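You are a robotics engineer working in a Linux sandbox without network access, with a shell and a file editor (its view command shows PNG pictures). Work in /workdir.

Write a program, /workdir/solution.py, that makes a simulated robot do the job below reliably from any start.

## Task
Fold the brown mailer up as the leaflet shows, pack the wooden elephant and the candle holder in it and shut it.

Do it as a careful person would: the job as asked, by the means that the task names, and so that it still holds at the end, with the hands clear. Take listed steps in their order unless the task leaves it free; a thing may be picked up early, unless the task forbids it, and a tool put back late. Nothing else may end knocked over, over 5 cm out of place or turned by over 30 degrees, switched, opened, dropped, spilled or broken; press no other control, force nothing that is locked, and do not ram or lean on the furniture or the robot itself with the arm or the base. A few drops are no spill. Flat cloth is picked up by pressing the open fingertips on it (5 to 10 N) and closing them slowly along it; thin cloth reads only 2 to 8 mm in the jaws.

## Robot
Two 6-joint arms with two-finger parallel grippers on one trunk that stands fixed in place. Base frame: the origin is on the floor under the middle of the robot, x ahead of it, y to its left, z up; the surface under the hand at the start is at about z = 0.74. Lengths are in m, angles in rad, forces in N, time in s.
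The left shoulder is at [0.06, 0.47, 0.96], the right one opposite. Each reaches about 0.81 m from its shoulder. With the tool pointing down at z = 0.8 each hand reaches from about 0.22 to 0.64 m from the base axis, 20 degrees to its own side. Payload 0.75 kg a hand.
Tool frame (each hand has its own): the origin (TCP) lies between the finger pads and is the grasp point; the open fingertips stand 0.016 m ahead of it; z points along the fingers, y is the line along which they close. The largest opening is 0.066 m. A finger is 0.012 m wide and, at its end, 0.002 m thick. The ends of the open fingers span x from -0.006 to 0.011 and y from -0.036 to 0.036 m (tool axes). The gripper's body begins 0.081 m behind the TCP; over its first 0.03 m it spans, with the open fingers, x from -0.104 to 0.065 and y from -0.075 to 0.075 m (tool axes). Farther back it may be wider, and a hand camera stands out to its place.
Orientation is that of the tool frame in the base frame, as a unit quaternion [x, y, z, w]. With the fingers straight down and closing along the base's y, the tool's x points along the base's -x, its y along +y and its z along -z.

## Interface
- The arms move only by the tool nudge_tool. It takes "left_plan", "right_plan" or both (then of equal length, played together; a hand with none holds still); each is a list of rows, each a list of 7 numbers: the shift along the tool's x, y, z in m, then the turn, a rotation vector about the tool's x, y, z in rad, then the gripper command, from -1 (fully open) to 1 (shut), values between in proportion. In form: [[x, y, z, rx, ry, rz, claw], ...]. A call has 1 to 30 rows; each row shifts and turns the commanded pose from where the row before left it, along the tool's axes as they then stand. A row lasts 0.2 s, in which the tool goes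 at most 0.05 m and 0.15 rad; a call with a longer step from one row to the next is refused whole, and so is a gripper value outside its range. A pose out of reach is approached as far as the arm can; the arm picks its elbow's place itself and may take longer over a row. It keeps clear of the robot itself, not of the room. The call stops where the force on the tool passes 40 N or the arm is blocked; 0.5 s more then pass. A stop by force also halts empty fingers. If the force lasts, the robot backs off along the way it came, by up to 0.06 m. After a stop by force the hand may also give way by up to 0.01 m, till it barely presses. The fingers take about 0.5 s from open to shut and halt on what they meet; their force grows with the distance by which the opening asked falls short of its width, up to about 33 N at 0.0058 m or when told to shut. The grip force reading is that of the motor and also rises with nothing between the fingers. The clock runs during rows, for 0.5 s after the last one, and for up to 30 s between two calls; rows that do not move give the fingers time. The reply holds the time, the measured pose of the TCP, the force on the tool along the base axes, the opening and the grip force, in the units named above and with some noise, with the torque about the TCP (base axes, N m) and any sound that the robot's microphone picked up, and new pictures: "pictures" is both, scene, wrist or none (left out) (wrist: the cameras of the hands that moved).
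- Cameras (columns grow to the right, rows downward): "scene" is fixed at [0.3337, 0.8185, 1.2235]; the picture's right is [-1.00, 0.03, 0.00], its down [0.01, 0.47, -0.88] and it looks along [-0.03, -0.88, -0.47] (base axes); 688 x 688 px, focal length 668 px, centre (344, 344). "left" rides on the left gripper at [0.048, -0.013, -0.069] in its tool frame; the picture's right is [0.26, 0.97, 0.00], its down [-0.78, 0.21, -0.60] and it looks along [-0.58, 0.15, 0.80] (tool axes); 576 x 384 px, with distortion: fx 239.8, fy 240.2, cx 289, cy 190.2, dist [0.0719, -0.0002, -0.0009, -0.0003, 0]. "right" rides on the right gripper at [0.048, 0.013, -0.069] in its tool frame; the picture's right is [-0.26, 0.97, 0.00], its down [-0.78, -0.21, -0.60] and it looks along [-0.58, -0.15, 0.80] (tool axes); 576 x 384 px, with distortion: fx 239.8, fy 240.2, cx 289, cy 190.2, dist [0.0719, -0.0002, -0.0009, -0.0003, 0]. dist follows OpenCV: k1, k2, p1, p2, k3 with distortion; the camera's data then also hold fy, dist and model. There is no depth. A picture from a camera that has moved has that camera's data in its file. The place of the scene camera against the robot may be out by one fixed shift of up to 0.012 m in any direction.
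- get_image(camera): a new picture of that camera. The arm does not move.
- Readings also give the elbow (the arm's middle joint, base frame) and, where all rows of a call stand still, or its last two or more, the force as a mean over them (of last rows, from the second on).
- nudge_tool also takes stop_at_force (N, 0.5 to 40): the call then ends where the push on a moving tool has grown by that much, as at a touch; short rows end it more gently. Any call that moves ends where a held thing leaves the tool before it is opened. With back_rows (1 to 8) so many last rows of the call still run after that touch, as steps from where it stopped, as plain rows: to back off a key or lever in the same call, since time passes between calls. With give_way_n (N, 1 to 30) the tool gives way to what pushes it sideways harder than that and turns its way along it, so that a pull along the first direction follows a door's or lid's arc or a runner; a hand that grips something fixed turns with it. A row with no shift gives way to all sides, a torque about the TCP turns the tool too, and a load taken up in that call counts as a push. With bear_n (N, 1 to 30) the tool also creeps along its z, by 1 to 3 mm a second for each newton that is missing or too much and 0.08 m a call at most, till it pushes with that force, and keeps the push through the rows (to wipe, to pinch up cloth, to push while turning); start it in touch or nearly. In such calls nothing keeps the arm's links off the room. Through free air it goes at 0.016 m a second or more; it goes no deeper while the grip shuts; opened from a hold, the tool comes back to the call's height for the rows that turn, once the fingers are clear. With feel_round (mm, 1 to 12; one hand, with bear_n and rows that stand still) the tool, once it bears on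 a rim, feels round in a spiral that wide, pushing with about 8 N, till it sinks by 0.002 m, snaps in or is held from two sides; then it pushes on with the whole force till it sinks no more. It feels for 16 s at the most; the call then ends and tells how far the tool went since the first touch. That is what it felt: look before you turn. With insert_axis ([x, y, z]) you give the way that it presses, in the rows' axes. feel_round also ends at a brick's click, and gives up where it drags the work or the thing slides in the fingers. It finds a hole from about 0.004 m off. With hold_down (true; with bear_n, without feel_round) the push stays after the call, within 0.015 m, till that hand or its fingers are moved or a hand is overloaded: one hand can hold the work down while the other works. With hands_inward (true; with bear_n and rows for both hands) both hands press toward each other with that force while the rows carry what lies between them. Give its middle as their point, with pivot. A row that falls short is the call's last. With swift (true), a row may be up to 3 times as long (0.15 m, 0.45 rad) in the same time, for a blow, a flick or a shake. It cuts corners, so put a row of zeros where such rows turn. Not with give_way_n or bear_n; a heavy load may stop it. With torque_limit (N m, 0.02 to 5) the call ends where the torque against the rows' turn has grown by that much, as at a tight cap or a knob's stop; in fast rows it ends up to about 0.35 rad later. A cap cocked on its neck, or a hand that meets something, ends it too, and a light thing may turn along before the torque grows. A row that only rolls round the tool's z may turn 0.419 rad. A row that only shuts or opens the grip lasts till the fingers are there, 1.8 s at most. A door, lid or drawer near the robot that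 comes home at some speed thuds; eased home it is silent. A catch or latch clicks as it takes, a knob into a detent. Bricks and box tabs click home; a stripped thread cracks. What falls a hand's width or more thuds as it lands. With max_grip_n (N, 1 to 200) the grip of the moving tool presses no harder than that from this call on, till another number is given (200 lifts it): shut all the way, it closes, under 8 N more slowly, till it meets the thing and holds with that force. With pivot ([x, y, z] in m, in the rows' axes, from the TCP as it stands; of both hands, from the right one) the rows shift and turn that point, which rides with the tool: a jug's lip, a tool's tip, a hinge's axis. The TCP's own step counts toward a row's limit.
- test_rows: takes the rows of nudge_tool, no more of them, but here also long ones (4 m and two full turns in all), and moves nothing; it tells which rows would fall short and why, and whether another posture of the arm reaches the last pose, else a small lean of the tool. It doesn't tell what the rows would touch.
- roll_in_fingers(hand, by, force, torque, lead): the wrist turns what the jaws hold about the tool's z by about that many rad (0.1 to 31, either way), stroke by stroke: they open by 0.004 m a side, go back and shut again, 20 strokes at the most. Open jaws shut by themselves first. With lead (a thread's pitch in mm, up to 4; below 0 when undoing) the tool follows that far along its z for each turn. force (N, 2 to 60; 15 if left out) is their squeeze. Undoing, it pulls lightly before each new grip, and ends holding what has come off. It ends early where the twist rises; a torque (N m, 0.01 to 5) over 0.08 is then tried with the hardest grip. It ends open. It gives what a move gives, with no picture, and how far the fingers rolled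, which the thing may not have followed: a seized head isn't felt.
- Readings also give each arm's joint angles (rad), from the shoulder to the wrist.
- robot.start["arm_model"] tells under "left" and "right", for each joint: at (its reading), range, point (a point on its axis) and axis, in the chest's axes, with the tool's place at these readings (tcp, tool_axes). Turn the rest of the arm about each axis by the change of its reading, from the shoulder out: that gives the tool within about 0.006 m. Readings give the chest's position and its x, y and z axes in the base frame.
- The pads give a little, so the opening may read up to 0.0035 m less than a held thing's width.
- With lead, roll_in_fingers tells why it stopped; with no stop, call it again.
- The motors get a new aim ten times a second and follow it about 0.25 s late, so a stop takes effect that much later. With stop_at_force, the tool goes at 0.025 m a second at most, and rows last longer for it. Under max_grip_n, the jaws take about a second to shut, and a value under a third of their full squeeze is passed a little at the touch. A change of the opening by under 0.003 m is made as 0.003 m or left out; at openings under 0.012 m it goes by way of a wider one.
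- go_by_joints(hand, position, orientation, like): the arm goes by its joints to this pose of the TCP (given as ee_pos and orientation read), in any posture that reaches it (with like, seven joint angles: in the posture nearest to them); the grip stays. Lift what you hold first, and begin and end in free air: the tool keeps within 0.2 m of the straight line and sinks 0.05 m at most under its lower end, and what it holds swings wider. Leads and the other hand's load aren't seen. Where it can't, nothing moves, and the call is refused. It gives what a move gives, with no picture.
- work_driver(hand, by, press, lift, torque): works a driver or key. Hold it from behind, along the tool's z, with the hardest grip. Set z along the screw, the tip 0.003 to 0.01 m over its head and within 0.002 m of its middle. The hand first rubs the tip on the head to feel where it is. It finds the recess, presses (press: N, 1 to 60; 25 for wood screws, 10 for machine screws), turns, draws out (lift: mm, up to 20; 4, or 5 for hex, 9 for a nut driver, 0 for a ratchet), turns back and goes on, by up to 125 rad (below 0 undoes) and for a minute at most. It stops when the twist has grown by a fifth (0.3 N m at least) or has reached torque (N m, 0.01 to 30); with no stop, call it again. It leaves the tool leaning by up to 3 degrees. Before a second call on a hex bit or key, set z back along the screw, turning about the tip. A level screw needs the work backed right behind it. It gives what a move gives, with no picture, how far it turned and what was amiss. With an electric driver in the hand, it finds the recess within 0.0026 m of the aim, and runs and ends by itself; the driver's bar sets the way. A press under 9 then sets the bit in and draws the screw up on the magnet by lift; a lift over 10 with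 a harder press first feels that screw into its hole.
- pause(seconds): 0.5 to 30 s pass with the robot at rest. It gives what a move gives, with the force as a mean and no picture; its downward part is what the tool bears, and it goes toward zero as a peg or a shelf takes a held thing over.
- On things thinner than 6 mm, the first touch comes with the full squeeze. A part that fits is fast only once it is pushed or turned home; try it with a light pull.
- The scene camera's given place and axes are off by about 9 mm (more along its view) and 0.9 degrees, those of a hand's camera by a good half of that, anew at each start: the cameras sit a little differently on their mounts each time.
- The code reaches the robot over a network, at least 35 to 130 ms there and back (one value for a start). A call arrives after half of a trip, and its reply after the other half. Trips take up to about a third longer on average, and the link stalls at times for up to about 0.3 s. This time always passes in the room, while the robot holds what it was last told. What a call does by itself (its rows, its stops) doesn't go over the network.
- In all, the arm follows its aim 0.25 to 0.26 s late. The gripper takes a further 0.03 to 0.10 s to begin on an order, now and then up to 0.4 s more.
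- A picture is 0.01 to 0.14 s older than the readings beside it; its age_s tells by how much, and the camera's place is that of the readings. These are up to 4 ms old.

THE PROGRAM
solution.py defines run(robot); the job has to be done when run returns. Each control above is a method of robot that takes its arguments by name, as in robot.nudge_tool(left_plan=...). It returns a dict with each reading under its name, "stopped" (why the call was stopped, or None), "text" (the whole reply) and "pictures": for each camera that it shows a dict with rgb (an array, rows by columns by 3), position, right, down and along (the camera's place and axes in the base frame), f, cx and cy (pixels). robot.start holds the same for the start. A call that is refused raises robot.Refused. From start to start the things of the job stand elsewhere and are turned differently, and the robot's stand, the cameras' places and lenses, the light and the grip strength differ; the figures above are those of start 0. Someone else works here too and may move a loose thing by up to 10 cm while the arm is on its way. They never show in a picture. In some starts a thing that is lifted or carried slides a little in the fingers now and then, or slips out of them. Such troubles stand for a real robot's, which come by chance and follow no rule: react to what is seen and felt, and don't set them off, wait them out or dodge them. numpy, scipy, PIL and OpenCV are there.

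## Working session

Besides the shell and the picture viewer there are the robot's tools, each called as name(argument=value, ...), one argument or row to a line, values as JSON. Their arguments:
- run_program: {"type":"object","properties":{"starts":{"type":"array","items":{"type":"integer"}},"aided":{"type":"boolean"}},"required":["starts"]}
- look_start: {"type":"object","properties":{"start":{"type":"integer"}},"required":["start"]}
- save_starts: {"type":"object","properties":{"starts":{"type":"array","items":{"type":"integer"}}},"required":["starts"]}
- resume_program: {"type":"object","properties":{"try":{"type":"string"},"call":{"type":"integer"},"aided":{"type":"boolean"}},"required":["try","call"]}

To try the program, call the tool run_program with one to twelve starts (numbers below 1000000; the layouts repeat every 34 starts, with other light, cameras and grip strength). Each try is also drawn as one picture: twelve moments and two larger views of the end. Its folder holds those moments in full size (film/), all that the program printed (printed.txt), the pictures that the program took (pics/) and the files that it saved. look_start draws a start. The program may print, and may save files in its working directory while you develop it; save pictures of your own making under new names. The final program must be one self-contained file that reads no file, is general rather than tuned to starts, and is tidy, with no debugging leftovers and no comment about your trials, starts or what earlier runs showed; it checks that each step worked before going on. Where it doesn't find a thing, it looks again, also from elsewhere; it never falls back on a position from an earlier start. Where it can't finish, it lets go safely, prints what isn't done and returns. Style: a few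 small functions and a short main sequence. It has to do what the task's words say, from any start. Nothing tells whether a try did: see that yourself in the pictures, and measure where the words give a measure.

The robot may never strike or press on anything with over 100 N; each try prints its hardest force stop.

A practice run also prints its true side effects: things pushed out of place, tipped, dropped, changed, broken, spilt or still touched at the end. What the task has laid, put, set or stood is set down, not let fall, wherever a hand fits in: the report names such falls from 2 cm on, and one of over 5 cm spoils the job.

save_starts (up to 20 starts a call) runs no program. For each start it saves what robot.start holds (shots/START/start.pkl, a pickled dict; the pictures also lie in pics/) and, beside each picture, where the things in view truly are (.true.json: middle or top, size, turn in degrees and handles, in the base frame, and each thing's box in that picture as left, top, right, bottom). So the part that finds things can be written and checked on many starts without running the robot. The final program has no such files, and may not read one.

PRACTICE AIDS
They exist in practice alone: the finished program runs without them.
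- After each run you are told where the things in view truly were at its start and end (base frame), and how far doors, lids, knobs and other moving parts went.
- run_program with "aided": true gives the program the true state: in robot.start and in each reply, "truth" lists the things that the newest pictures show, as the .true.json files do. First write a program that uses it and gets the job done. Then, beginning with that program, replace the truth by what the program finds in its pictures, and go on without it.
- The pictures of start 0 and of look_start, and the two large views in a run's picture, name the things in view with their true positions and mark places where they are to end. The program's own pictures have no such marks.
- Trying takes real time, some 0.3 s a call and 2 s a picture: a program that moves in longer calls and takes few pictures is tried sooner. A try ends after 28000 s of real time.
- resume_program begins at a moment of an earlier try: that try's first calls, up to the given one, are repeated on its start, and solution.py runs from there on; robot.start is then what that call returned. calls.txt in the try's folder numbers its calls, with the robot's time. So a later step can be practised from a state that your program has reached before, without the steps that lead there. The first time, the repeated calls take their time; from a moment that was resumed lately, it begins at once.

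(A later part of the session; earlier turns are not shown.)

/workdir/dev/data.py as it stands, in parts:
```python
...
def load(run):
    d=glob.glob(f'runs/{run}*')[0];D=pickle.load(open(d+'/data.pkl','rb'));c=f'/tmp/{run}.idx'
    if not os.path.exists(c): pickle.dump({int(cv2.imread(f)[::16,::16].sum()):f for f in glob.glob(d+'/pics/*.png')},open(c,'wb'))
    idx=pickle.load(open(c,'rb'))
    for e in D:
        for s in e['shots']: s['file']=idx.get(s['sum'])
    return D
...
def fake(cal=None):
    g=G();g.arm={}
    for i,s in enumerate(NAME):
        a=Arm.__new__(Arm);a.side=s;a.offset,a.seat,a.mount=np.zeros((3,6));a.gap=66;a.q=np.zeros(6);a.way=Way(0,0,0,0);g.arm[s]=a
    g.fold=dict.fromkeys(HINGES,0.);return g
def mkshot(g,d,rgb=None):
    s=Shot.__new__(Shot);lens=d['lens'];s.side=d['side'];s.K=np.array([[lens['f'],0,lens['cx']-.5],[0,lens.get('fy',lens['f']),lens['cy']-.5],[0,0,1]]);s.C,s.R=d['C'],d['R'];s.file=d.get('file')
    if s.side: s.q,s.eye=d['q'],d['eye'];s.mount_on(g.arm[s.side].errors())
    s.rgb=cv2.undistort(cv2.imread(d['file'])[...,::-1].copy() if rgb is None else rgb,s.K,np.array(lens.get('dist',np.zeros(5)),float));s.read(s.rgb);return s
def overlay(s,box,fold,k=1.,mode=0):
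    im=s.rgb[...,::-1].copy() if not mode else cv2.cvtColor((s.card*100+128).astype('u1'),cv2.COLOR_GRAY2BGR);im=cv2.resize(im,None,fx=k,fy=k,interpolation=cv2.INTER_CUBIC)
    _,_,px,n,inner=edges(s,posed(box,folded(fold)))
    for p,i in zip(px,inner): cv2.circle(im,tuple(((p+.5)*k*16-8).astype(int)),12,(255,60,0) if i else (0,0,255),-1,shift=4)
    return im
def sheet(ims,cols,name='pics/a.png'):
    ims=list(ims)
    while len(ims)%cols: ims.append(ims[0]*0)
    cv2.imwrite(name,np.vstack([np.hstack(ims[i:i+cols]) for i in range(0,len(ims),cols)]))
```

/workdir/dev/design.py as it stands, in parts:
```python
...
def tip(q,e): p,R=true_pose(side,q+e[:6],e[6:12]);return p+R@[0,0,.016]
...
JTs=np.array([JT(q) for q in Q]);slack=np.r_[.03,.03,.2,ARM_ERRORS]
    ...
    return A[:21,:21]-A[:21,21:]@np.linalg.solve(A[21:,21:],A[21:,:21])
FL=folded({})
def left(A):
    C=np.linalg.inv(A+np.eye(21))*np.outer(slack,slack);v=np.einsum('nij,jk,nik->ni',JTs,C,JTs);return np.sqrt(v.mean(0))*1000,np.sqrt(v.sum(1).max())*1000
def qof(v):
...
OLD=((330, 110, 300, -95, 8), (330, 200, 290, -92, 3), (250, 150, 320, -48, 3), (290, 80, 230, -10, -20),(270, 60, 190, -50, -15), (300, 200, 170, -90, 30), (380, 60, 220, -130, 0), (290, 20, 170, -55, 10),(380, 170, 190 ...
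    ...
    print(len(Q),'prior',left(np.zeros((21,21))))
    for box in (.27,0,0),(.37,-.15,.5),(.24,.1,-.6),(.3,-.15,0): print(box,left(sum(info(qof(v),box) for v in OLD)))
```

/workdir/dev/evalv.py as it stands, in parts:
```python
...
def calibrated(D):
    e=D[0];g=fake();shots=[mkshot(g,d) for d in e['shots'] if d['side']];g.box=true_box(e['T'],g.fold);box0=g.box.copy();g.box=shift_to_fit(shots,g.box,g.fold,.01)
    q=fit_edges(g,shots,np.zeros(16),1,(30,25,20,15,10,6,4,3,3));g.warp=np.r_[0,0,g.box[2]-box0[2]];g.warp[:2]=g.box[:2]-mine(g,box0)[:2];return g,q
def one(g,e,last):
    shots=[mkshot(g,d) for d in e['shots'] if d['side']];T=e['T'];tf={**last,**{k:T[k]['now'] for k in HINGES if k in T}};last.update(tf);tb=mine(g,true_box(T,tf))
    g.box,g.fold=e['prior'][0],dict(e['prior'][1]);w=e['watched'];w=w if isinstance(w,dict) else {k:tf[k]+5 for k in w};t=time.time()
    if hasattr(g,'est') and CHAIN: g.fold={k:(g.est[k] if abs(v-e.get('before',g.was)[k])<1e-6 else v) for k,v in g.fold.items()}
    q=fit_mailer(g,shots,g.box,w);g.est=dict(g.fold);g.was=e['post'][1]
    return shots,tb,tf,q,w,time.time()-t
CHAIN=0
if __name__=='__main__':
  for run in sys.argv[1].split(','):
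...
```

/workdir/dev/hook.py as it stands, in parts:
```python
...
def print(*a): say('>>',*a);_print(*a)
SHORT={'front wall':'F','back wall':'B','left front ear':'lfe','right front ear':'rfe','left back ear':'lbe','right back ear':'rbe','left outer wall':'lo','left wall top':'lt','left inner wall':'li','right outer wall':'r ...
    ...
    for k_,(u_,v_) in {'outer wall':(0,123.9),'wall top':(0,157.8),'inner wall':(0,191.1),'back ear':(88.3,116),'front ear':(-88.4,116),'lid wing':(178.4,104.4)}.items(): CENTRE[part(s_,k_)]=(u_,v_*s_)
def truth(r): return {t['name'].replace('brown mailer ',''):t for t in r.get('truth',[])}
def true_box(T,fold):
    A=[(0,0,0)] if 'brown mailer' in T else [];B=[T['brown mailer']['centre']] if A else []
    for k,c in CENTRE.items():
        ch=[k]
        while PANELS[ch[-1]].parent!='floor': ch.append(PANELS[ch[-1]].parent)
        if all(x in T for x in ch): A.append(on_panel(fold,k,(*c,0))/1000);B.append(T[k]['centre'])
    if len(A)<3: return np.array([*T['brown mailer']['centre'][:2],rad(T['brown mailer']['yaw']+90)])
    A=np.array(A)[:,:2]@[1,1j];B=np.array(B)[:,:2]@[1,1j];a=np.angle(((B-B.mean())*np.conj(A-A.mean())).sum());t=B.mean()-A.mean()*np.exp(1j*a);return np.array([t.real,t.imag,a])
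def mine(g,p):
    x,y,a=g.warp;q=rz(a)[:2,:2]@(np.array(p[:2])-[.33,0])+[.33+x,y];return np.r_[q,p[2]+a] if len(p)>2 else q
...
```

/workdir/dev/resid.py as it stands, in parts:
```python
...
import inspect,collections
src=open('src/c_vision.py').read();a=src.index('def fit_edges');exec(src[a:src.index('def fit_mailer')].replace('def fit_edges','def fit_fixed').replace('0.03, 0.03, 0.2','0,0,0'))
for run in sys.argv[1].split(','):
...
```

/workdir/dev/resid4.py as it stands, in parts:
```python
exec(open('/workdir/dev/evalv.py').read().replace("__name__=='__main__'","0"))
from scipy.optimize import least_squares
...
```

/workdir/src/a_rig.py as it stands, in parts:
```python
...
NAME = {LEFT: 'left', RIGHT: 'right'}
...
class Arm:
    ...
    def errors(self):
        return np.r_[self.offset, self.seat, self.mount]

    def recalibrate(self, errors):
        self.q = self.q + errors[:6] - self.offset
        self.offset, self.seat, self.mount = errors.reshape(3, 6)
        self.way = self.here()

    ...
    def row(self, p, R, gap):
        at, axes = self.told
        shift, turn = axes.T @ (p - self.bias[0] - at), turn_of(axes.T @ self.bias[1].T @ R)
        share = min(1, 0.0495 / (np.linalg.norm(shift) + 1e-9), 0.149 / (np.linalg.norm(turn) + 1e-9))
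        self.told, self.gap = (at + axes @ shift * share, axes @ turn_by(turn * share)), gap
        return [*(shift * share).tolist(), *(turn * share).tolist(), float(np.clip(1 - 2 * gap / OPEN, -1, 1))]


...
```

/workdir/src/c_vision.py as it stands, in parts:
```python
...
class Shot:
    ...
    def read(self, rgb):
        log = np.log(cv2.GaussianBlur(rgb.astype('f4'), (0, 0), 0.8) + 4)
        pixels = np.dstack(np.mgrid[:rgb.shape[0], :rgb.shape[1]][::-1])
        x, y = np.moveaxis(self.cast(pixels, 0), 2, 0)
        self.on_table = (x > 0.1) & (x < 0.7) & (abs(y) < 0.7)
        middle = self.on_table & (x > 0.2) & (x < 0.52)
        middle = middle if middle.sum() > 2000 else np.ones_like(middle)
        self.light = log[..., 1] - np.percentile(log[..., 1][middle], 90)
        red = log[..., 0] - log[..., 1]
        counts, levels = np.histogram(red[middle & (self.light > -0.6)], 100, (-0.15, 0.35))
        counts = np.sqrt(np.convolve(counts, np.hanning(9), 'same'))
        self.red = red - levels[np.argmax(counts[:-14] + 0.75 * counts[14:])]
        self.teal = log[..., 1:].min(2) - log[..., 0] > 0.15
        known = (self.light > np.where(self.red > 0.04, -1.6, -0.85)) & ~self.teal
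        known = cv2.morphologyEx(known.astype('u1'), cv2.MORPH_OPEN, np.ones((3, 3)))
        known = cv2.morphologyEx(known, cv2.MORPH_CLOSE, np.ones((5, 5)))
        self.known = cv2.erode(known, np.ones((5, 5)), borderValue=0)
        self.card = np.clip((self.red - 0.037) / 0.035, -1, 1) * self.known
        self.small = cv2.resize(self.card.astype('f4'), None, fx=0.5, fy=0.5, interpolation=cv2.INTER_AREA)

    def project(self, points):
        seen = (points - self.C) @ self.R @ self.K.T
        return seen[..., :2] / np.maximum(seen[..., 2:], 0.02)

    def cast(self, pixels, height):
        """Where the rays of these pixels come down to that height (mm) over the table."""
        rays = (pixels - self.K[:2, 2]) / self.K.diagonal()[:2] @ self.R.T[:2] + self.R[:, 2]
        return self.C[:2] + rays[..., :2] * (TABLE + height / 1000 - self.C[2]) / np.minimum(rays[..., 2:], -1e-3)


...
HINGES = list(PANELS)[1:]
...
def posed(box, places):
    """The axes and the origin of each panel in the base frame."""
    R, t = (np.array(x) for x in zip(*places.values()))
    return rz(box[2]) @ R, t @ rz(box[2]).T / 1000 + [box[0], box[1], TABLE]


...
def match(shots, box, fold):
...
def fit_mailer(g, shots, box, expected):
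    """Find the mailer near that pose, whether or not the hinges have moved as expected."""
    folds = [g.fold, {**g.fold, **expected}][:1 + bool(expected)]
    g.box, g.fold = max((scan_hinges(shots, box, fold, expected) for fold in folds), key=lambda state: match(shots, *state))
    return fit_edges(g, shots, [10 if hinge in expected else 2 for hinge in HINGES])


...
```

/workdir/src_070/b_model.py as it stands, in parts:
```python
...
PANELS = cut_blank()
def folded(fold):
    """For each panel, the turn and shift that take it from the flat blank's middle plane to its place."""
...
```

```bash
cd /workdir && python - <<'E'
s=open('dev/design.py').read()
s=s.replace("def left(A):\n","def left(A,box=(.3,0,0)):\n    JTs[:,0,2]=P[:,1]-box[1];JTs[:,1,2]=box[0]-P[:,0]\n").replace("FL=folded({})","FL=folded({});P=np.array([tip(q,np.zeros(18)) for q in Q])").replace("for v in OLD)))","for v in OLD),box))").replace("(.3,-.15,0):","(.3,-.15,0),(.37,.1,-.6),(.25,-.15,-.6),(.25,-.15,.6):")
open('dev/design.py','w').write(s)
E
python dev/design.py; python dev/evalv.py 070_start0,070_start25 | grep -v 's $'
```

```text
82 prior (array([39.43, 35.25, 13.04]), np.float64(76.20313893000852))
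(0.27, 0, 0) (array([1.12, 0.79, 1.47]), np.float64(3.1884478466347623))
(0.37, -0.15, 0.5) (array([1.01, 0.69, 1.27]), np.float64(2.9440086332405913))
(0.24, 0.1, -0.6) (array([1.18, 0.81, 1.46]), np.float64(3.3470866433399427))
(0.3, -0.15, 0) (array([1.07, 0.73, 1.26]), np.float64(3.090728876387039))
(0.37, 0.1, -0.6) (array([1.04, 0.7 , 1.38]), np.float64(2.998453918730379))
(0.25, -0.15, -0.6) (array([1.15, 0.83, 1.34]), np.float64(3.473162691611241))
(0.25, -0.15, 0.6) (array([1.09, 0.74, 1.29]), np.float64(3.134217690177816))
070_start0 cal 0.97 [ 2.33 -6.18 -4.9 ]
222 q0.91 [-0.5  0.   0. ] 0s li=3/-0
245 q0.95 [-0.1  0.1 -0. ] 2s li=3/-0 rt=2/-1
268 q0.92 [-0.1  0.2 -0.1] 0s li=3/0 ri=3/0
291 q0.88 [-0.2  0.5 -0.1] 1s lo=-3/0 li=3/0 ri=3/0
321 q0.93 [-0.1 -0.2 -0. ] 2s lo=-3/0 li=4/0 ro=-3/0 ri=4/0
333 q0.96 [-0.6 -0.6  0. ] 1s li=3/0
349 q0.88 [-0.4 -0.1 -0. ] 2s li=3/0 rbe*=-39/101
389 q0.67 [-0.5 -0.3  0. ] 4s F=75/53 B*=23/20 lid=28/31 lfe=25/29 lbe=-7/-3 rfe=-6/0 rw=13/18
402 q0.90 [-0.3 -0.3  0. ] 1s li=5/0
418 q0.91 [-0.3 -0.1  0. ] 2s li=5/0
430 q0.89 [-0.5 -0.  -0. ] 1s tk=-5/0 li=5/0 rt=-5/-0 ri=7/0
442 q0.95 [-0.6  0.2 -0.1] 1s lfe=27/29 rt=-5/-0 ri=7/0
458 q0.92 [-0.4  0.6 -0.1] 1s rt=-4/-0 ri=7/0
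474 q0.89 [-0.6  1.5 -0.2] 2s lid=35/32 lfe=25/22 lt=-3/0 rw=15/18 rt=-5/-0 ri=7/0
490 q0.91 [-0.7  1.1 -0.2] 2s lt=-3/0 rw=15/18 rt=-5/-0 ri=6/0
506 q0.90 [-0.5  1.5 -0.2] 2s lt=-3/0 rw=15/18 rt=-5/-0 ri=6/0
070_start25 cal 0.97 [ 4.19 -3.47 -7.98]
200 q0.97 [-0.8  0.1  0. ] 1s li=3/-0
225 q0.89 [-0.3  0.3 -0.1] 2s lo=-3/0 li=3/-0
248 q0.88 [ 0.1 -0.1 -0. ] 0s lo=-3/0 lt=3/0 li=4/-0
271 q0.88 [ 0.3  0.  -0. ] 3s lo=-3/0 lt=3/0 li=4/-0
294 q0.94 [ 0.1 -0.   0. ] 0s lo=-3/0 lt=3/-0 li=4/0 ri=3/0
317 q0.91 [-0.3  0.3  0.1] 1s lo=-3/0 lt=3/-0 li=4/0
347 q0.94 [-0.6 -0.2  0.1] 2s lo=-3/0 li=4/0 ri=3/0
359 q0.92 [-0.9  0.3  0.1] 1s li=3/0
375 q0.87 [-0.7  0.3  0.1] 2s rbe*=-51/101
399 q0.63 [-4.2  1.2 -0.5] 2s F=61/52 B*=31/20 lid=16/32 lbe=-18/-2 rbe*=-8/101 rw=5/15
411 q0.82 [-1.4  1.8  0.3] 1s B=26/21 lid=22/32 lbe=-8/-2 lw=22/25 rbe=-9/101 rw=7/15
427 q0.90 [-1.2 -0.1  0.2] 2s lid=29/32 rw=11/15
455 q0.93 [-0.8 -0.2  0.1] 1s tk=-4/0
```

```bash
cd /workdir && cat > dev/one.py <<'E'
# one.py run n hinge : score curves and overlay at the truth
exec(open('/workdir/dev/evalv.py').read().replace("__name__=='__main__'","0"))
def at(run,n):
    D=load(run);g,q=calibrated(D);last=dict(g.fold)
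    for e in D:
        if e['kind']=='look':
            last.update({k:e['T'][k]['now'] for k in HINGES if k in e['T']})
            if e['n']==n: return g,[mkshot(g,d) for d in e['shots'] if d['side']],mine(g,true_box(e['T'],last)),dict(last),e
if __name__=='__main__':
    ims=[]
    for a in sys.argv[1:]:
        run,n=a.split(':');g,shots,box,fold,e=at(run,int(n))
        ims+=[overlay(s,box,fold,.85,m) for s in shots[:2] for m in (0,1)]
    sheet(ims,4)
E
python dev/one.py 070_start0:349 070_start25:375 070_start7:756
```

```text
(no output)
```

View /workdir/pics/a.png

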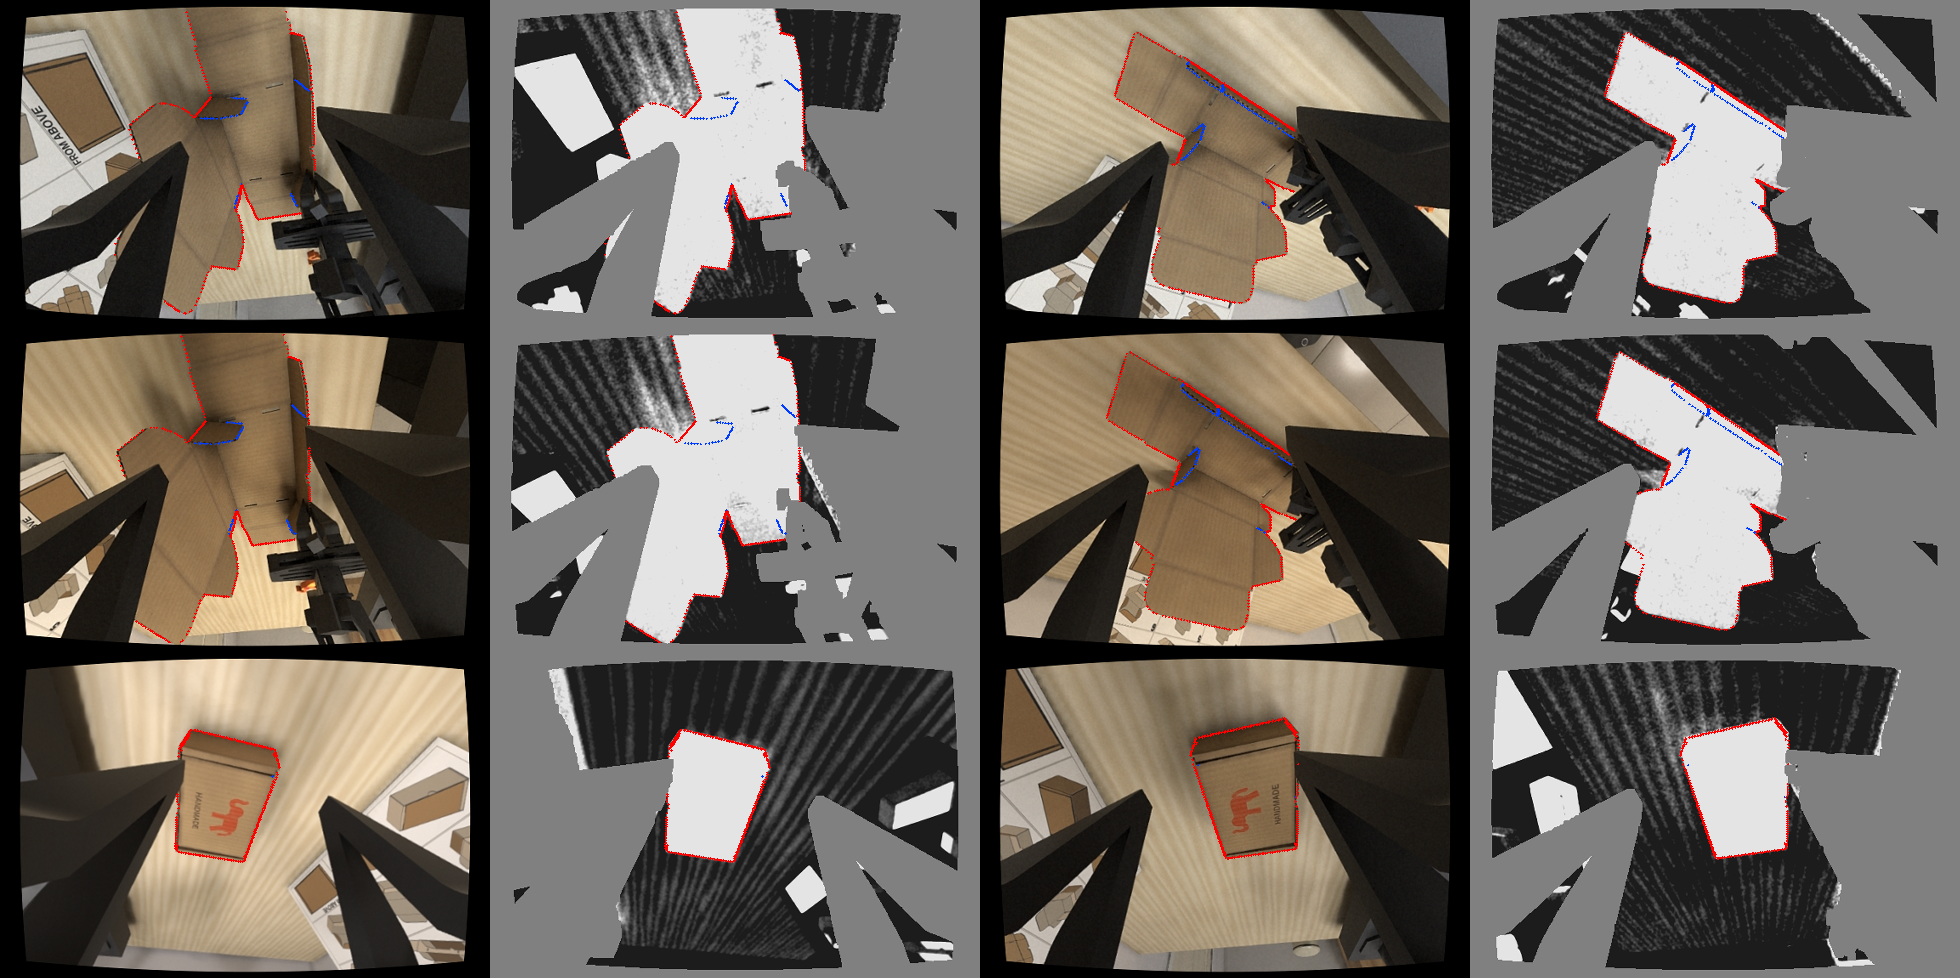

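```bash
cd /workdir && cat > dev/feat.py <<'E'
exec(open('/workdir/dev/one.py').read().replace("if __name__=='__main__':\n    ims","if 0:\n    ims"))
def cases(run):
    c=f'/tmp/{run}.cal'
    D=load(run)
    if not os.path.exists(c): g,q=calibrated(D);pickle.dump(([g.arm[s].errors() for s in NAME],g.warp),open(c,'wb'))
    g=fake();er,g.warp=pickle.load(open(c,'rb'))
    for s,x in zip(NAME,er): g.arm[s].recalibrate(x)
    last=dict(g.fold)
    for e in D:
        if e['kind']=='look':
            before=dict(last);last.update({k:e['T'][k]['now'] for k in HINGES if k in e['T']})
            if 'brown mailer' in e['T']: yield g,e,mine(g,true_box(e['T'],last)),dict(last),before
def mask_of(s,box,fold):
    pose=posed(box,folded(fold));m=np.zeros(s.red.shape,'u1')
    for p,R,t in zip(PANELS.values(),*pose): cv2.fillPoly(m,[s.project(np.c_[p.outline,0*p.outline[:,0]]@R.T/1000+t).round().astype('i4')],1)
    return m
if __name__=='__main__':
  ims=[]
  for run in sys.argv[1].split(','):
    X=[];Y=[]
    for g,e,box,fold,_ in cases(run):
        for d in e['shots'][:2]:
            s=mkshot(g,d);m=mask_of(s,box,fold);log=np.log(cv2.GaussianBlur(s.rgb.astype('f4'),(0,0),.8)+4);gb=log[...,1]-log[...,2]
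            tab=(s.known>0)&(abs(s.red)<.02)&(s.light>-.3)&s.on_table;gb-=np.median(gb[tab])
            x=s.cast(np.dstack(np.mgrid[:384,:576][::-1]),0)[...,0]
            ins=(cv2.erode(m,np.ones((7,7)))>0)&(s.known>0);out=(cv2.dilate(m,np.ones((9,9)))==0)&(cv2.dilate(m,np.ones((61,61)))>0)&(s.known>0)&s.on_table&(x<.52)&(x>.2)
            for k,y in (ins,1),(out,0): F=np.c_[s.red[k],gb[k],s.light[k]][::11];X.append(F);Y.append(np.full(len(F),y))
    X=np.vstack(X);Y=np.concatenate(Y);row=[]
    for i,j,r in (0,1,[[-.1,.3],[-.2,.4]]),(0,2,[[-.1,.3],[-1.7,.3]]),(1,2,[[-.2,.4],[-1.7,.3]]):
        im=np.zeros((300,400,3),'u1')
        for y,c in (0,1),(1,2): H=np.histogram2d(X[Y==y,j],X[Y==y,i],(300,400),r[::-1])[0];im[...,c]=np.clip(np.log1p(H)*90,0,255)[::-1]
        im[:,int(400*-r[0][0]/(r[0][1]-r[0][0]))]=90;row.append(im)
    ims+=row
  sheet(ims,3)
E
python dev/feat.py 070_start0,070_start25,070_start7
```

```text
(no output)
```

View /workdir/pics/a.png

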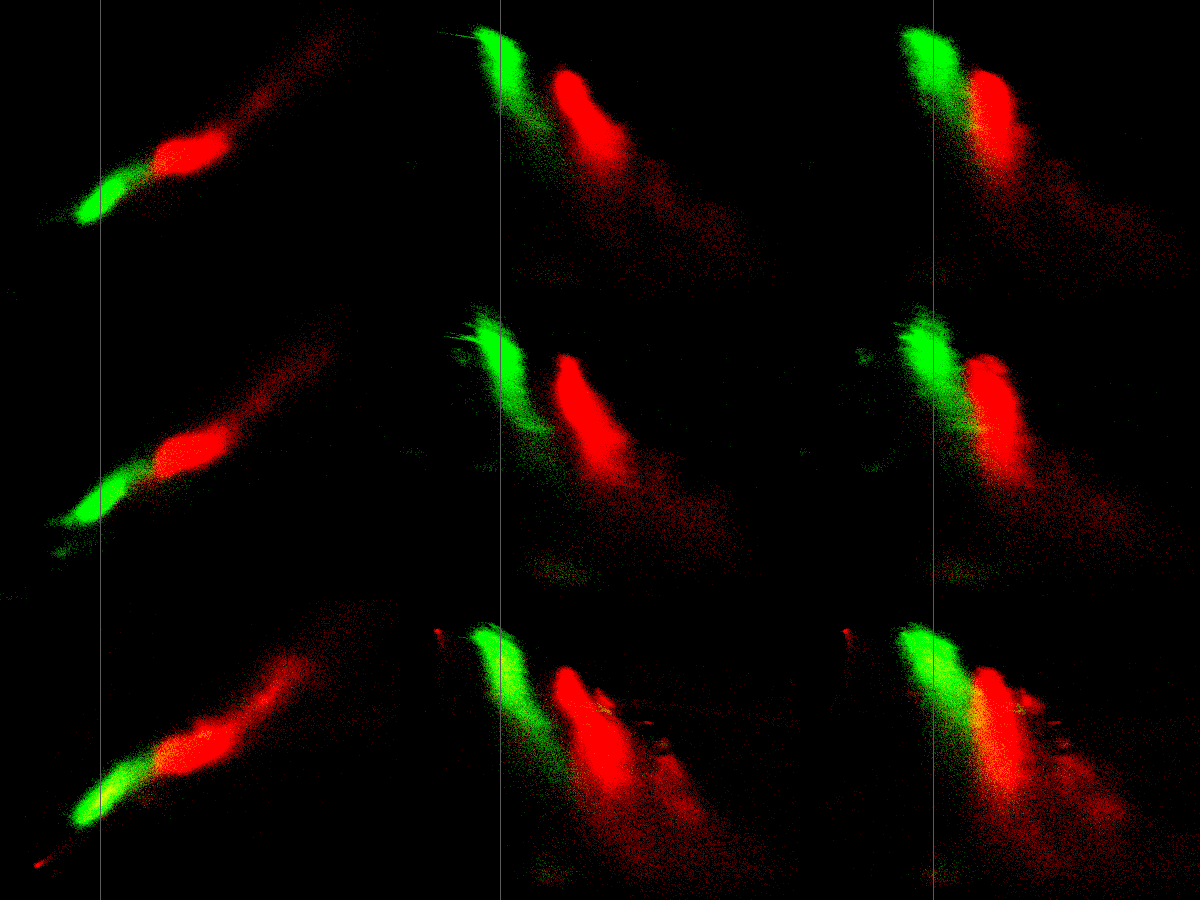

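```bash
cd /workdir && python - <<'E'
p='src/c_vision.py';s=open(p).read()
def rep(a,b,n=1):
    global s
    assert s.count(a)>=1,a
    s=s.replace(a,b)
rep("""        known = (self.light > np.where(self.red > 0.04, -1.6, -0.85)) & ~self.teal
""","""        excess = self.red - np.clip(0.025 - 0.058 * self.light, 0.035, 0.085)  # the table, too, is redder in the card's shade
        known = (self.light > np.where(excess > 0, -1.6, -0.85)) & ~self.teal
""")
rep("np.clip((self.red - 0.037) / 0.035, -1, 1)","np.clip(excess / 0.025, -1, 1)")
open(p,'w').write(s)
E
rm -f /tmp/*.cal; cat > dev/bench.py <<'E'
# bench.py runs : every look with its own expectation, and with that of the next step (which has not happened)
exec(open('/workdir/dev/feat.py').read().replace("if __name__=='__main__':\n  ims","if 0:\n  ims"))
def margin(shots,box,fold,h,t):
    A=np.arange(-40,131,5);sc=np.array([match(shots,box,{**fold,h:a}) for a in A]);far=abs(A-t)>20
    return '%s:%.0f@%d'%(SHORT[h],match(shots,box,fold)-sc[far].max(),A[far][sc[far].argmax()])
for run in sys.argv[1].split(','):
    C=list(cases(run));print('==',run);out=[];E=[]
    for i,(g,e,tb,tf,before) in enumerate(C):
        if len(sys.argv)>2 and not int(sys.argv[2])<=e['n']<=int(sys.argv[3]): continue
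        shots=[mkshot(g,d) for d in e['shots']][:2];w=e['watched'];o=''
        nxt=C[i+1][1]['watched'] if i+1<len(C) else {}
        for name,ex,old in ('',w,before),('NOT',nxt,tf):
            if name and not ex: continue
            g.box,g.fold=e['prior'][0],{k:v+np.random.default_rng(i).normal()*1.5*(abs(v)>5) for k,v in old.items()};q=fit_mailer(g,shots,g.box,ex);eb=(g.box-tb)*[1000,1000,57.3]
            bad=[f"{SHORT[k]}{'*'*(k in ex)}={g.fold[k]:.0f}/{tf[k]:.0f}" for k in HINGES if abs(g.fold[k]-tf[k])>(3.5 if k in ex else 5) and k in e['T']]
            if not name: E.append(eb)
            if bad or q<.75 or abs(eb).max()>2.5: o+=f' {name}[q{q:.2f} {eb.round(1)} '+' '.join(bad)+']'
            if ex:
                m=margin(shots,g.box,g.fold,next(iter(ex)),tf[next(iter(ex))])
                if float(m.split(':')[1].split('@')[0])<150: o+=' '+name+m
        if o: print(e['n'],o)
    print('box rms',np.sqrt(np.mean(np.square(E),0)))
E
export OMP_NUM_THREADS=1 OPENBLAS_NUM_THREADS=1; (python dev/bench.py 070_start0,070_start25 > /tmp/b1 2>&1 & python dev/bench.py 070_start7 > /tmp/b2 2>&1; wait); cat /tmp/b1 /tmp/b2
```

```text
== 070_start0
389  [q0.74 [-1.5  0.7  0. ] B*=30/20 lid=16/31 lbe=-18/-3 rw=7/18]
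442  NOTlbe:68@-25
458  lbe:81@-25 NOTlbe:81@-25
474  lbe:94@-25 NOTlbe:94@-25
490  lbe:73@-25 NOTlbe:74@-25
506  lbe:87@-25
box rms [0.57 0.39 0.13]
== 070_start25
399  [q0.83 [-2.   0.   0.2] B*=27/20 lid=22/32 lbe=-14/-2 rw=10/15]
467  NOTlbe:114@-25
483  lbe:141@-25 NOTlbe:141@-25
499  lbe:73@-25 NOTlbe:85@-25
515  lbe:111@-25 NOTlbe:111@-25
531  lbe:125@-25
box rms [0.84 0.35 0.11]
== 070_start7
418  lfe:124@15
474  [q0.94 [0.3 0.7 0. ] lfe=84/90 lt*=73/87] lo:-52@90 NOT[q0.62 [0.2 2.5 0.1] ]
487  [q0.62 [-0.9  0.1  0.1] lo=43/90]
518  NOT[q0.91 [ 0.1 -1.  -0. ] ri*=11/2]
542  [q0.89 [ 0.3 -1.5  0.2] rfe=84/90 rt*=77/89] ro:109@85 NOT[q0.59 [-0.8 -3.   0.1] ]
555  [q0.67 [-1.6 -0.8 -0.1] rbe=103/90 ro=63/90]
625  F:-71@125
643  NOTF:34@110
669  [q0.90 [0.2 1.8 0.2] F*=85/90] F:-159@125
687  tk:5@60 NOT[q0.69 [0.1 2.2 0.2] ]
705  [q0.69 [-0.2  1.7 -0.1] ] lw:143@115 NOT[q0.68 [ 0.3  1.6 -0.2] F*=125/90] NOTF:-11@130
718  [q0.67 [-0.1  0.2  0.2] tk=-0/63] F:85@125
739  [q0.96 [-0.8  0.4  0. ] lid*=139/92 tk*=80/88] lid:-7@130 NOT[q0.96 [-0.7  0.3  0. ] lid*=132/92 tk*=-34/88] NOTlid:32@130
756  [q0.96 [-0.6  0.4  0.1] lid*=83/92 tk*=95/88] lid:-272@125
box rms [0.62 1.06 0.14]
```

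```bash
cd /workdir && python - <<'E'
s=open('dev/feat.py').read()
s=s.replace("before=dict(last);last.update({k:e['T'][k]['now'] for k in HINGES if k in e['T']})","before=dict(last);last.update({k:e['T'][k]['now'] if k in e['T'] else e['post'][1][k] if k in e['watched'] else last[k] for k in HINGES})")
open('dev/feat.py','w').write(s)
s=open('dev/one.py').read()
s=s.replace("last.update({k:e['T'][k]['now'] for k in HINGES if k in e['T']})","last.update({k:e['T'][k]['now'] if k in e['T'] else e['post'][1][k] if k in e['watched'] else last[k] for k in HINGES})")
open('dev/one.py','w').write(s)
E
python dev/one.py 070_start7:625 070_start7:687 070_start7:705
```

```text
(no output)
```

View /workdir/pics/a.png

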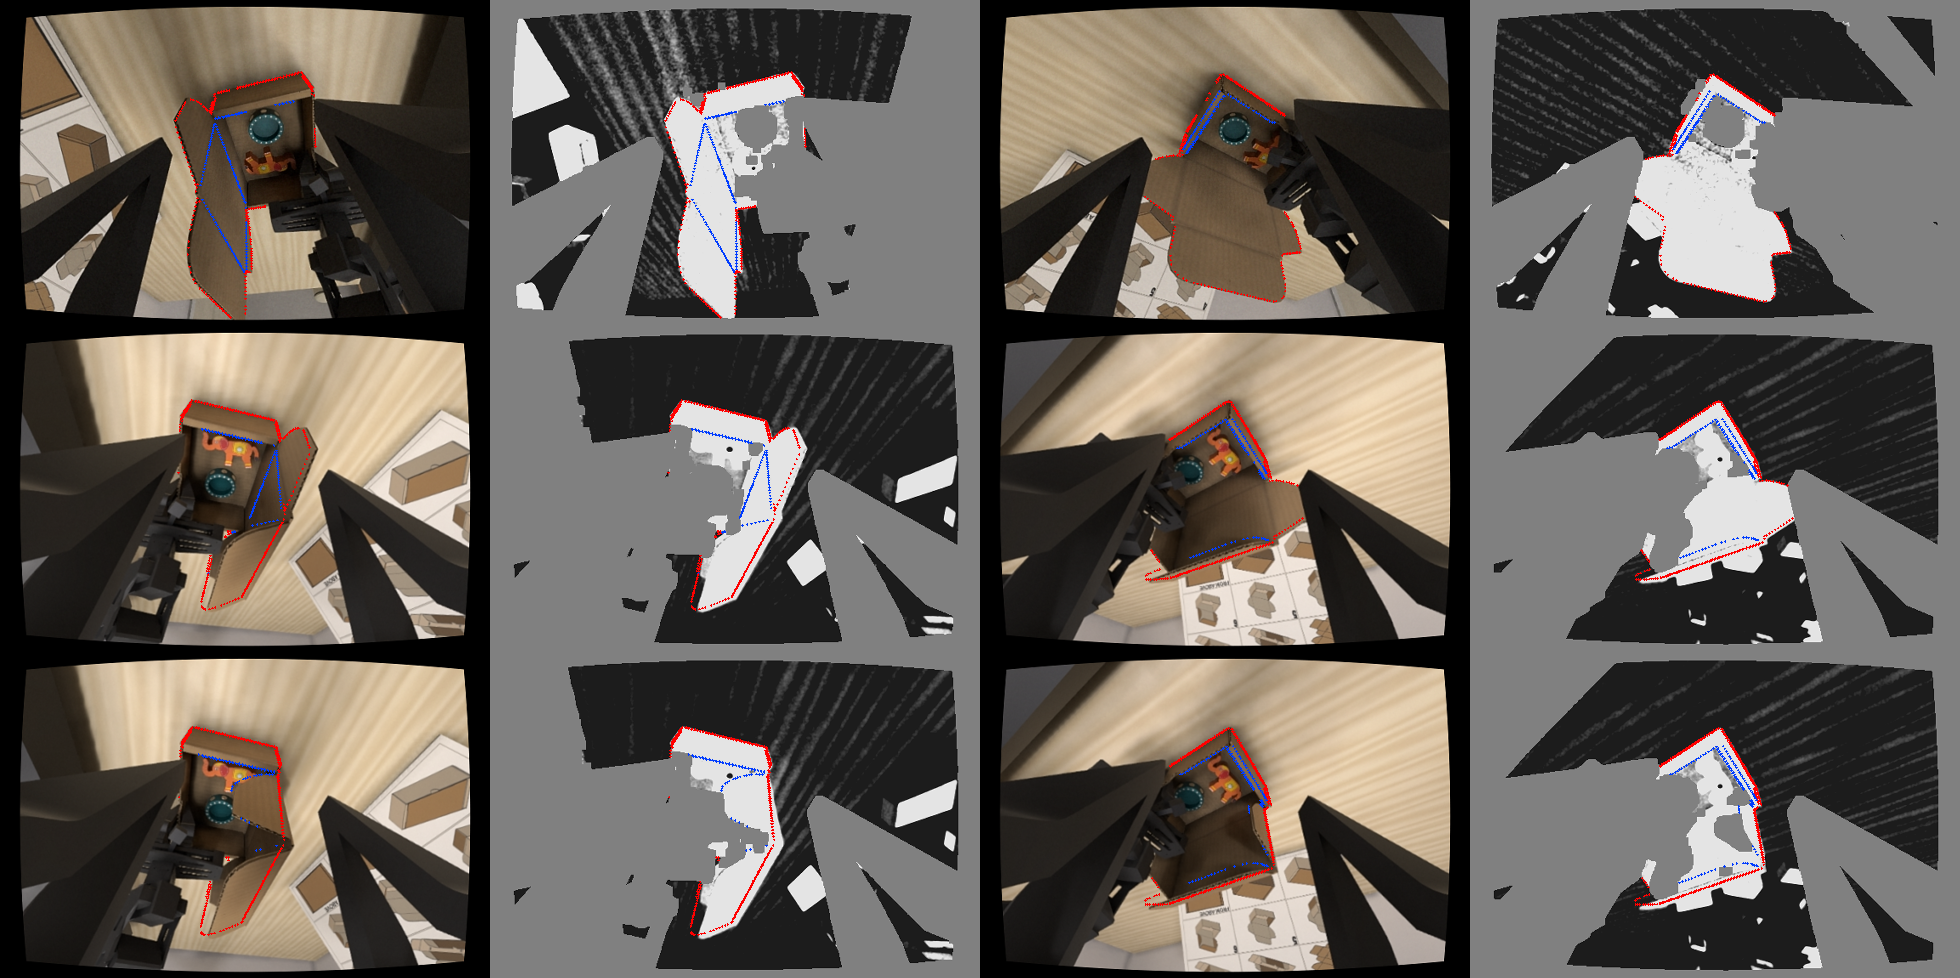

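```bash
cd /workdir && grep -E '^#(33[4-9]|34[0-9]|35[0-9]|36[0-9]|37[0-9]|38[0-9]) ' runs/070_start0*/all.txt | grep -v -E 'get_image|shoot' | cut -c1-210 | grep -E '\|\| .+|look|stop|Stop' | head -40
```

```text
#337 fold_ear:935 |r e[-4 -1 -2] F[-7 -7  4] w0  || B=74 rbe=172
#339 fold_ear:937 |r e[-2  0 -1] F[ 8  4 -6] w0  || rbe=101
#341 look:652  || 
#342 look:652  || 
#343 look:652 |r e[0 1 1] F[-8 -9 -2] w66  || 
#344 look:652  || 
#346 look:652  || 
#347 look:652  || 
#349 look:652  || 
#349 look q90 389 -4 0 E[ 1 -2  0]  B=77 rbe=-40/101
#351 fold_ear:934  || B=63 lbe=-12 lid=-3 rw=-3
#352 fold_ear:934 |r e[-1  0  1] F[-19  -6   5] w3  || lbe=-4 lid=24
#353 fold_ear:935 |r e[ 38 -74  17] F[8 2 0] w8 stopped in row 23 (right hand): the arm was blocked; the commanded pose is now the measured one || F=91 B=1 lid=36 rw=42
#354 withdraw:818 |r e[-3  1  0] F[ 6  4 -3] w18  || B=12 lid=32 rw=18
#355 withdraw:818 |r e[-6  1 -4] F[ 7  5 -6] w18  || lbe=-1
#358 withdraw:818 |l e[2 0 1] F[0 0 1] w12  || F=69
#359 withdraw:818 |l e[ 0  2 -3] F[ 0  1 -6] w12  || F=53 B=18
#362 look:652  || 
#363 look:652  || 
#364 look:652 |l e[-1 -1  1] F[-7  6 -2] w66  || 
#365 look:652  || 
#367 look:652  || 
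#368 look:652  || 
#369 look:652  || 
#370 look:652 |r e[0 1 1] F[-9 -8 -4] w66  || 
#371 look:652  || 
#373 look:652  || 
#374 look:652  || 
#375 look:652  || 
#376 look:652  || 
#378 look:652  || 
#379 look:652  || 
#381 look:652  || 
#382 look:652  || 
#383 look:652  || 
#384 look:652  || 
#386 look:652  || 
#387 look:652  || 
#389 look:652  || 
#389 look q47,44,90 377 3 -4   B=20 tk=-6/0 rbe=100 ri=8/0
```

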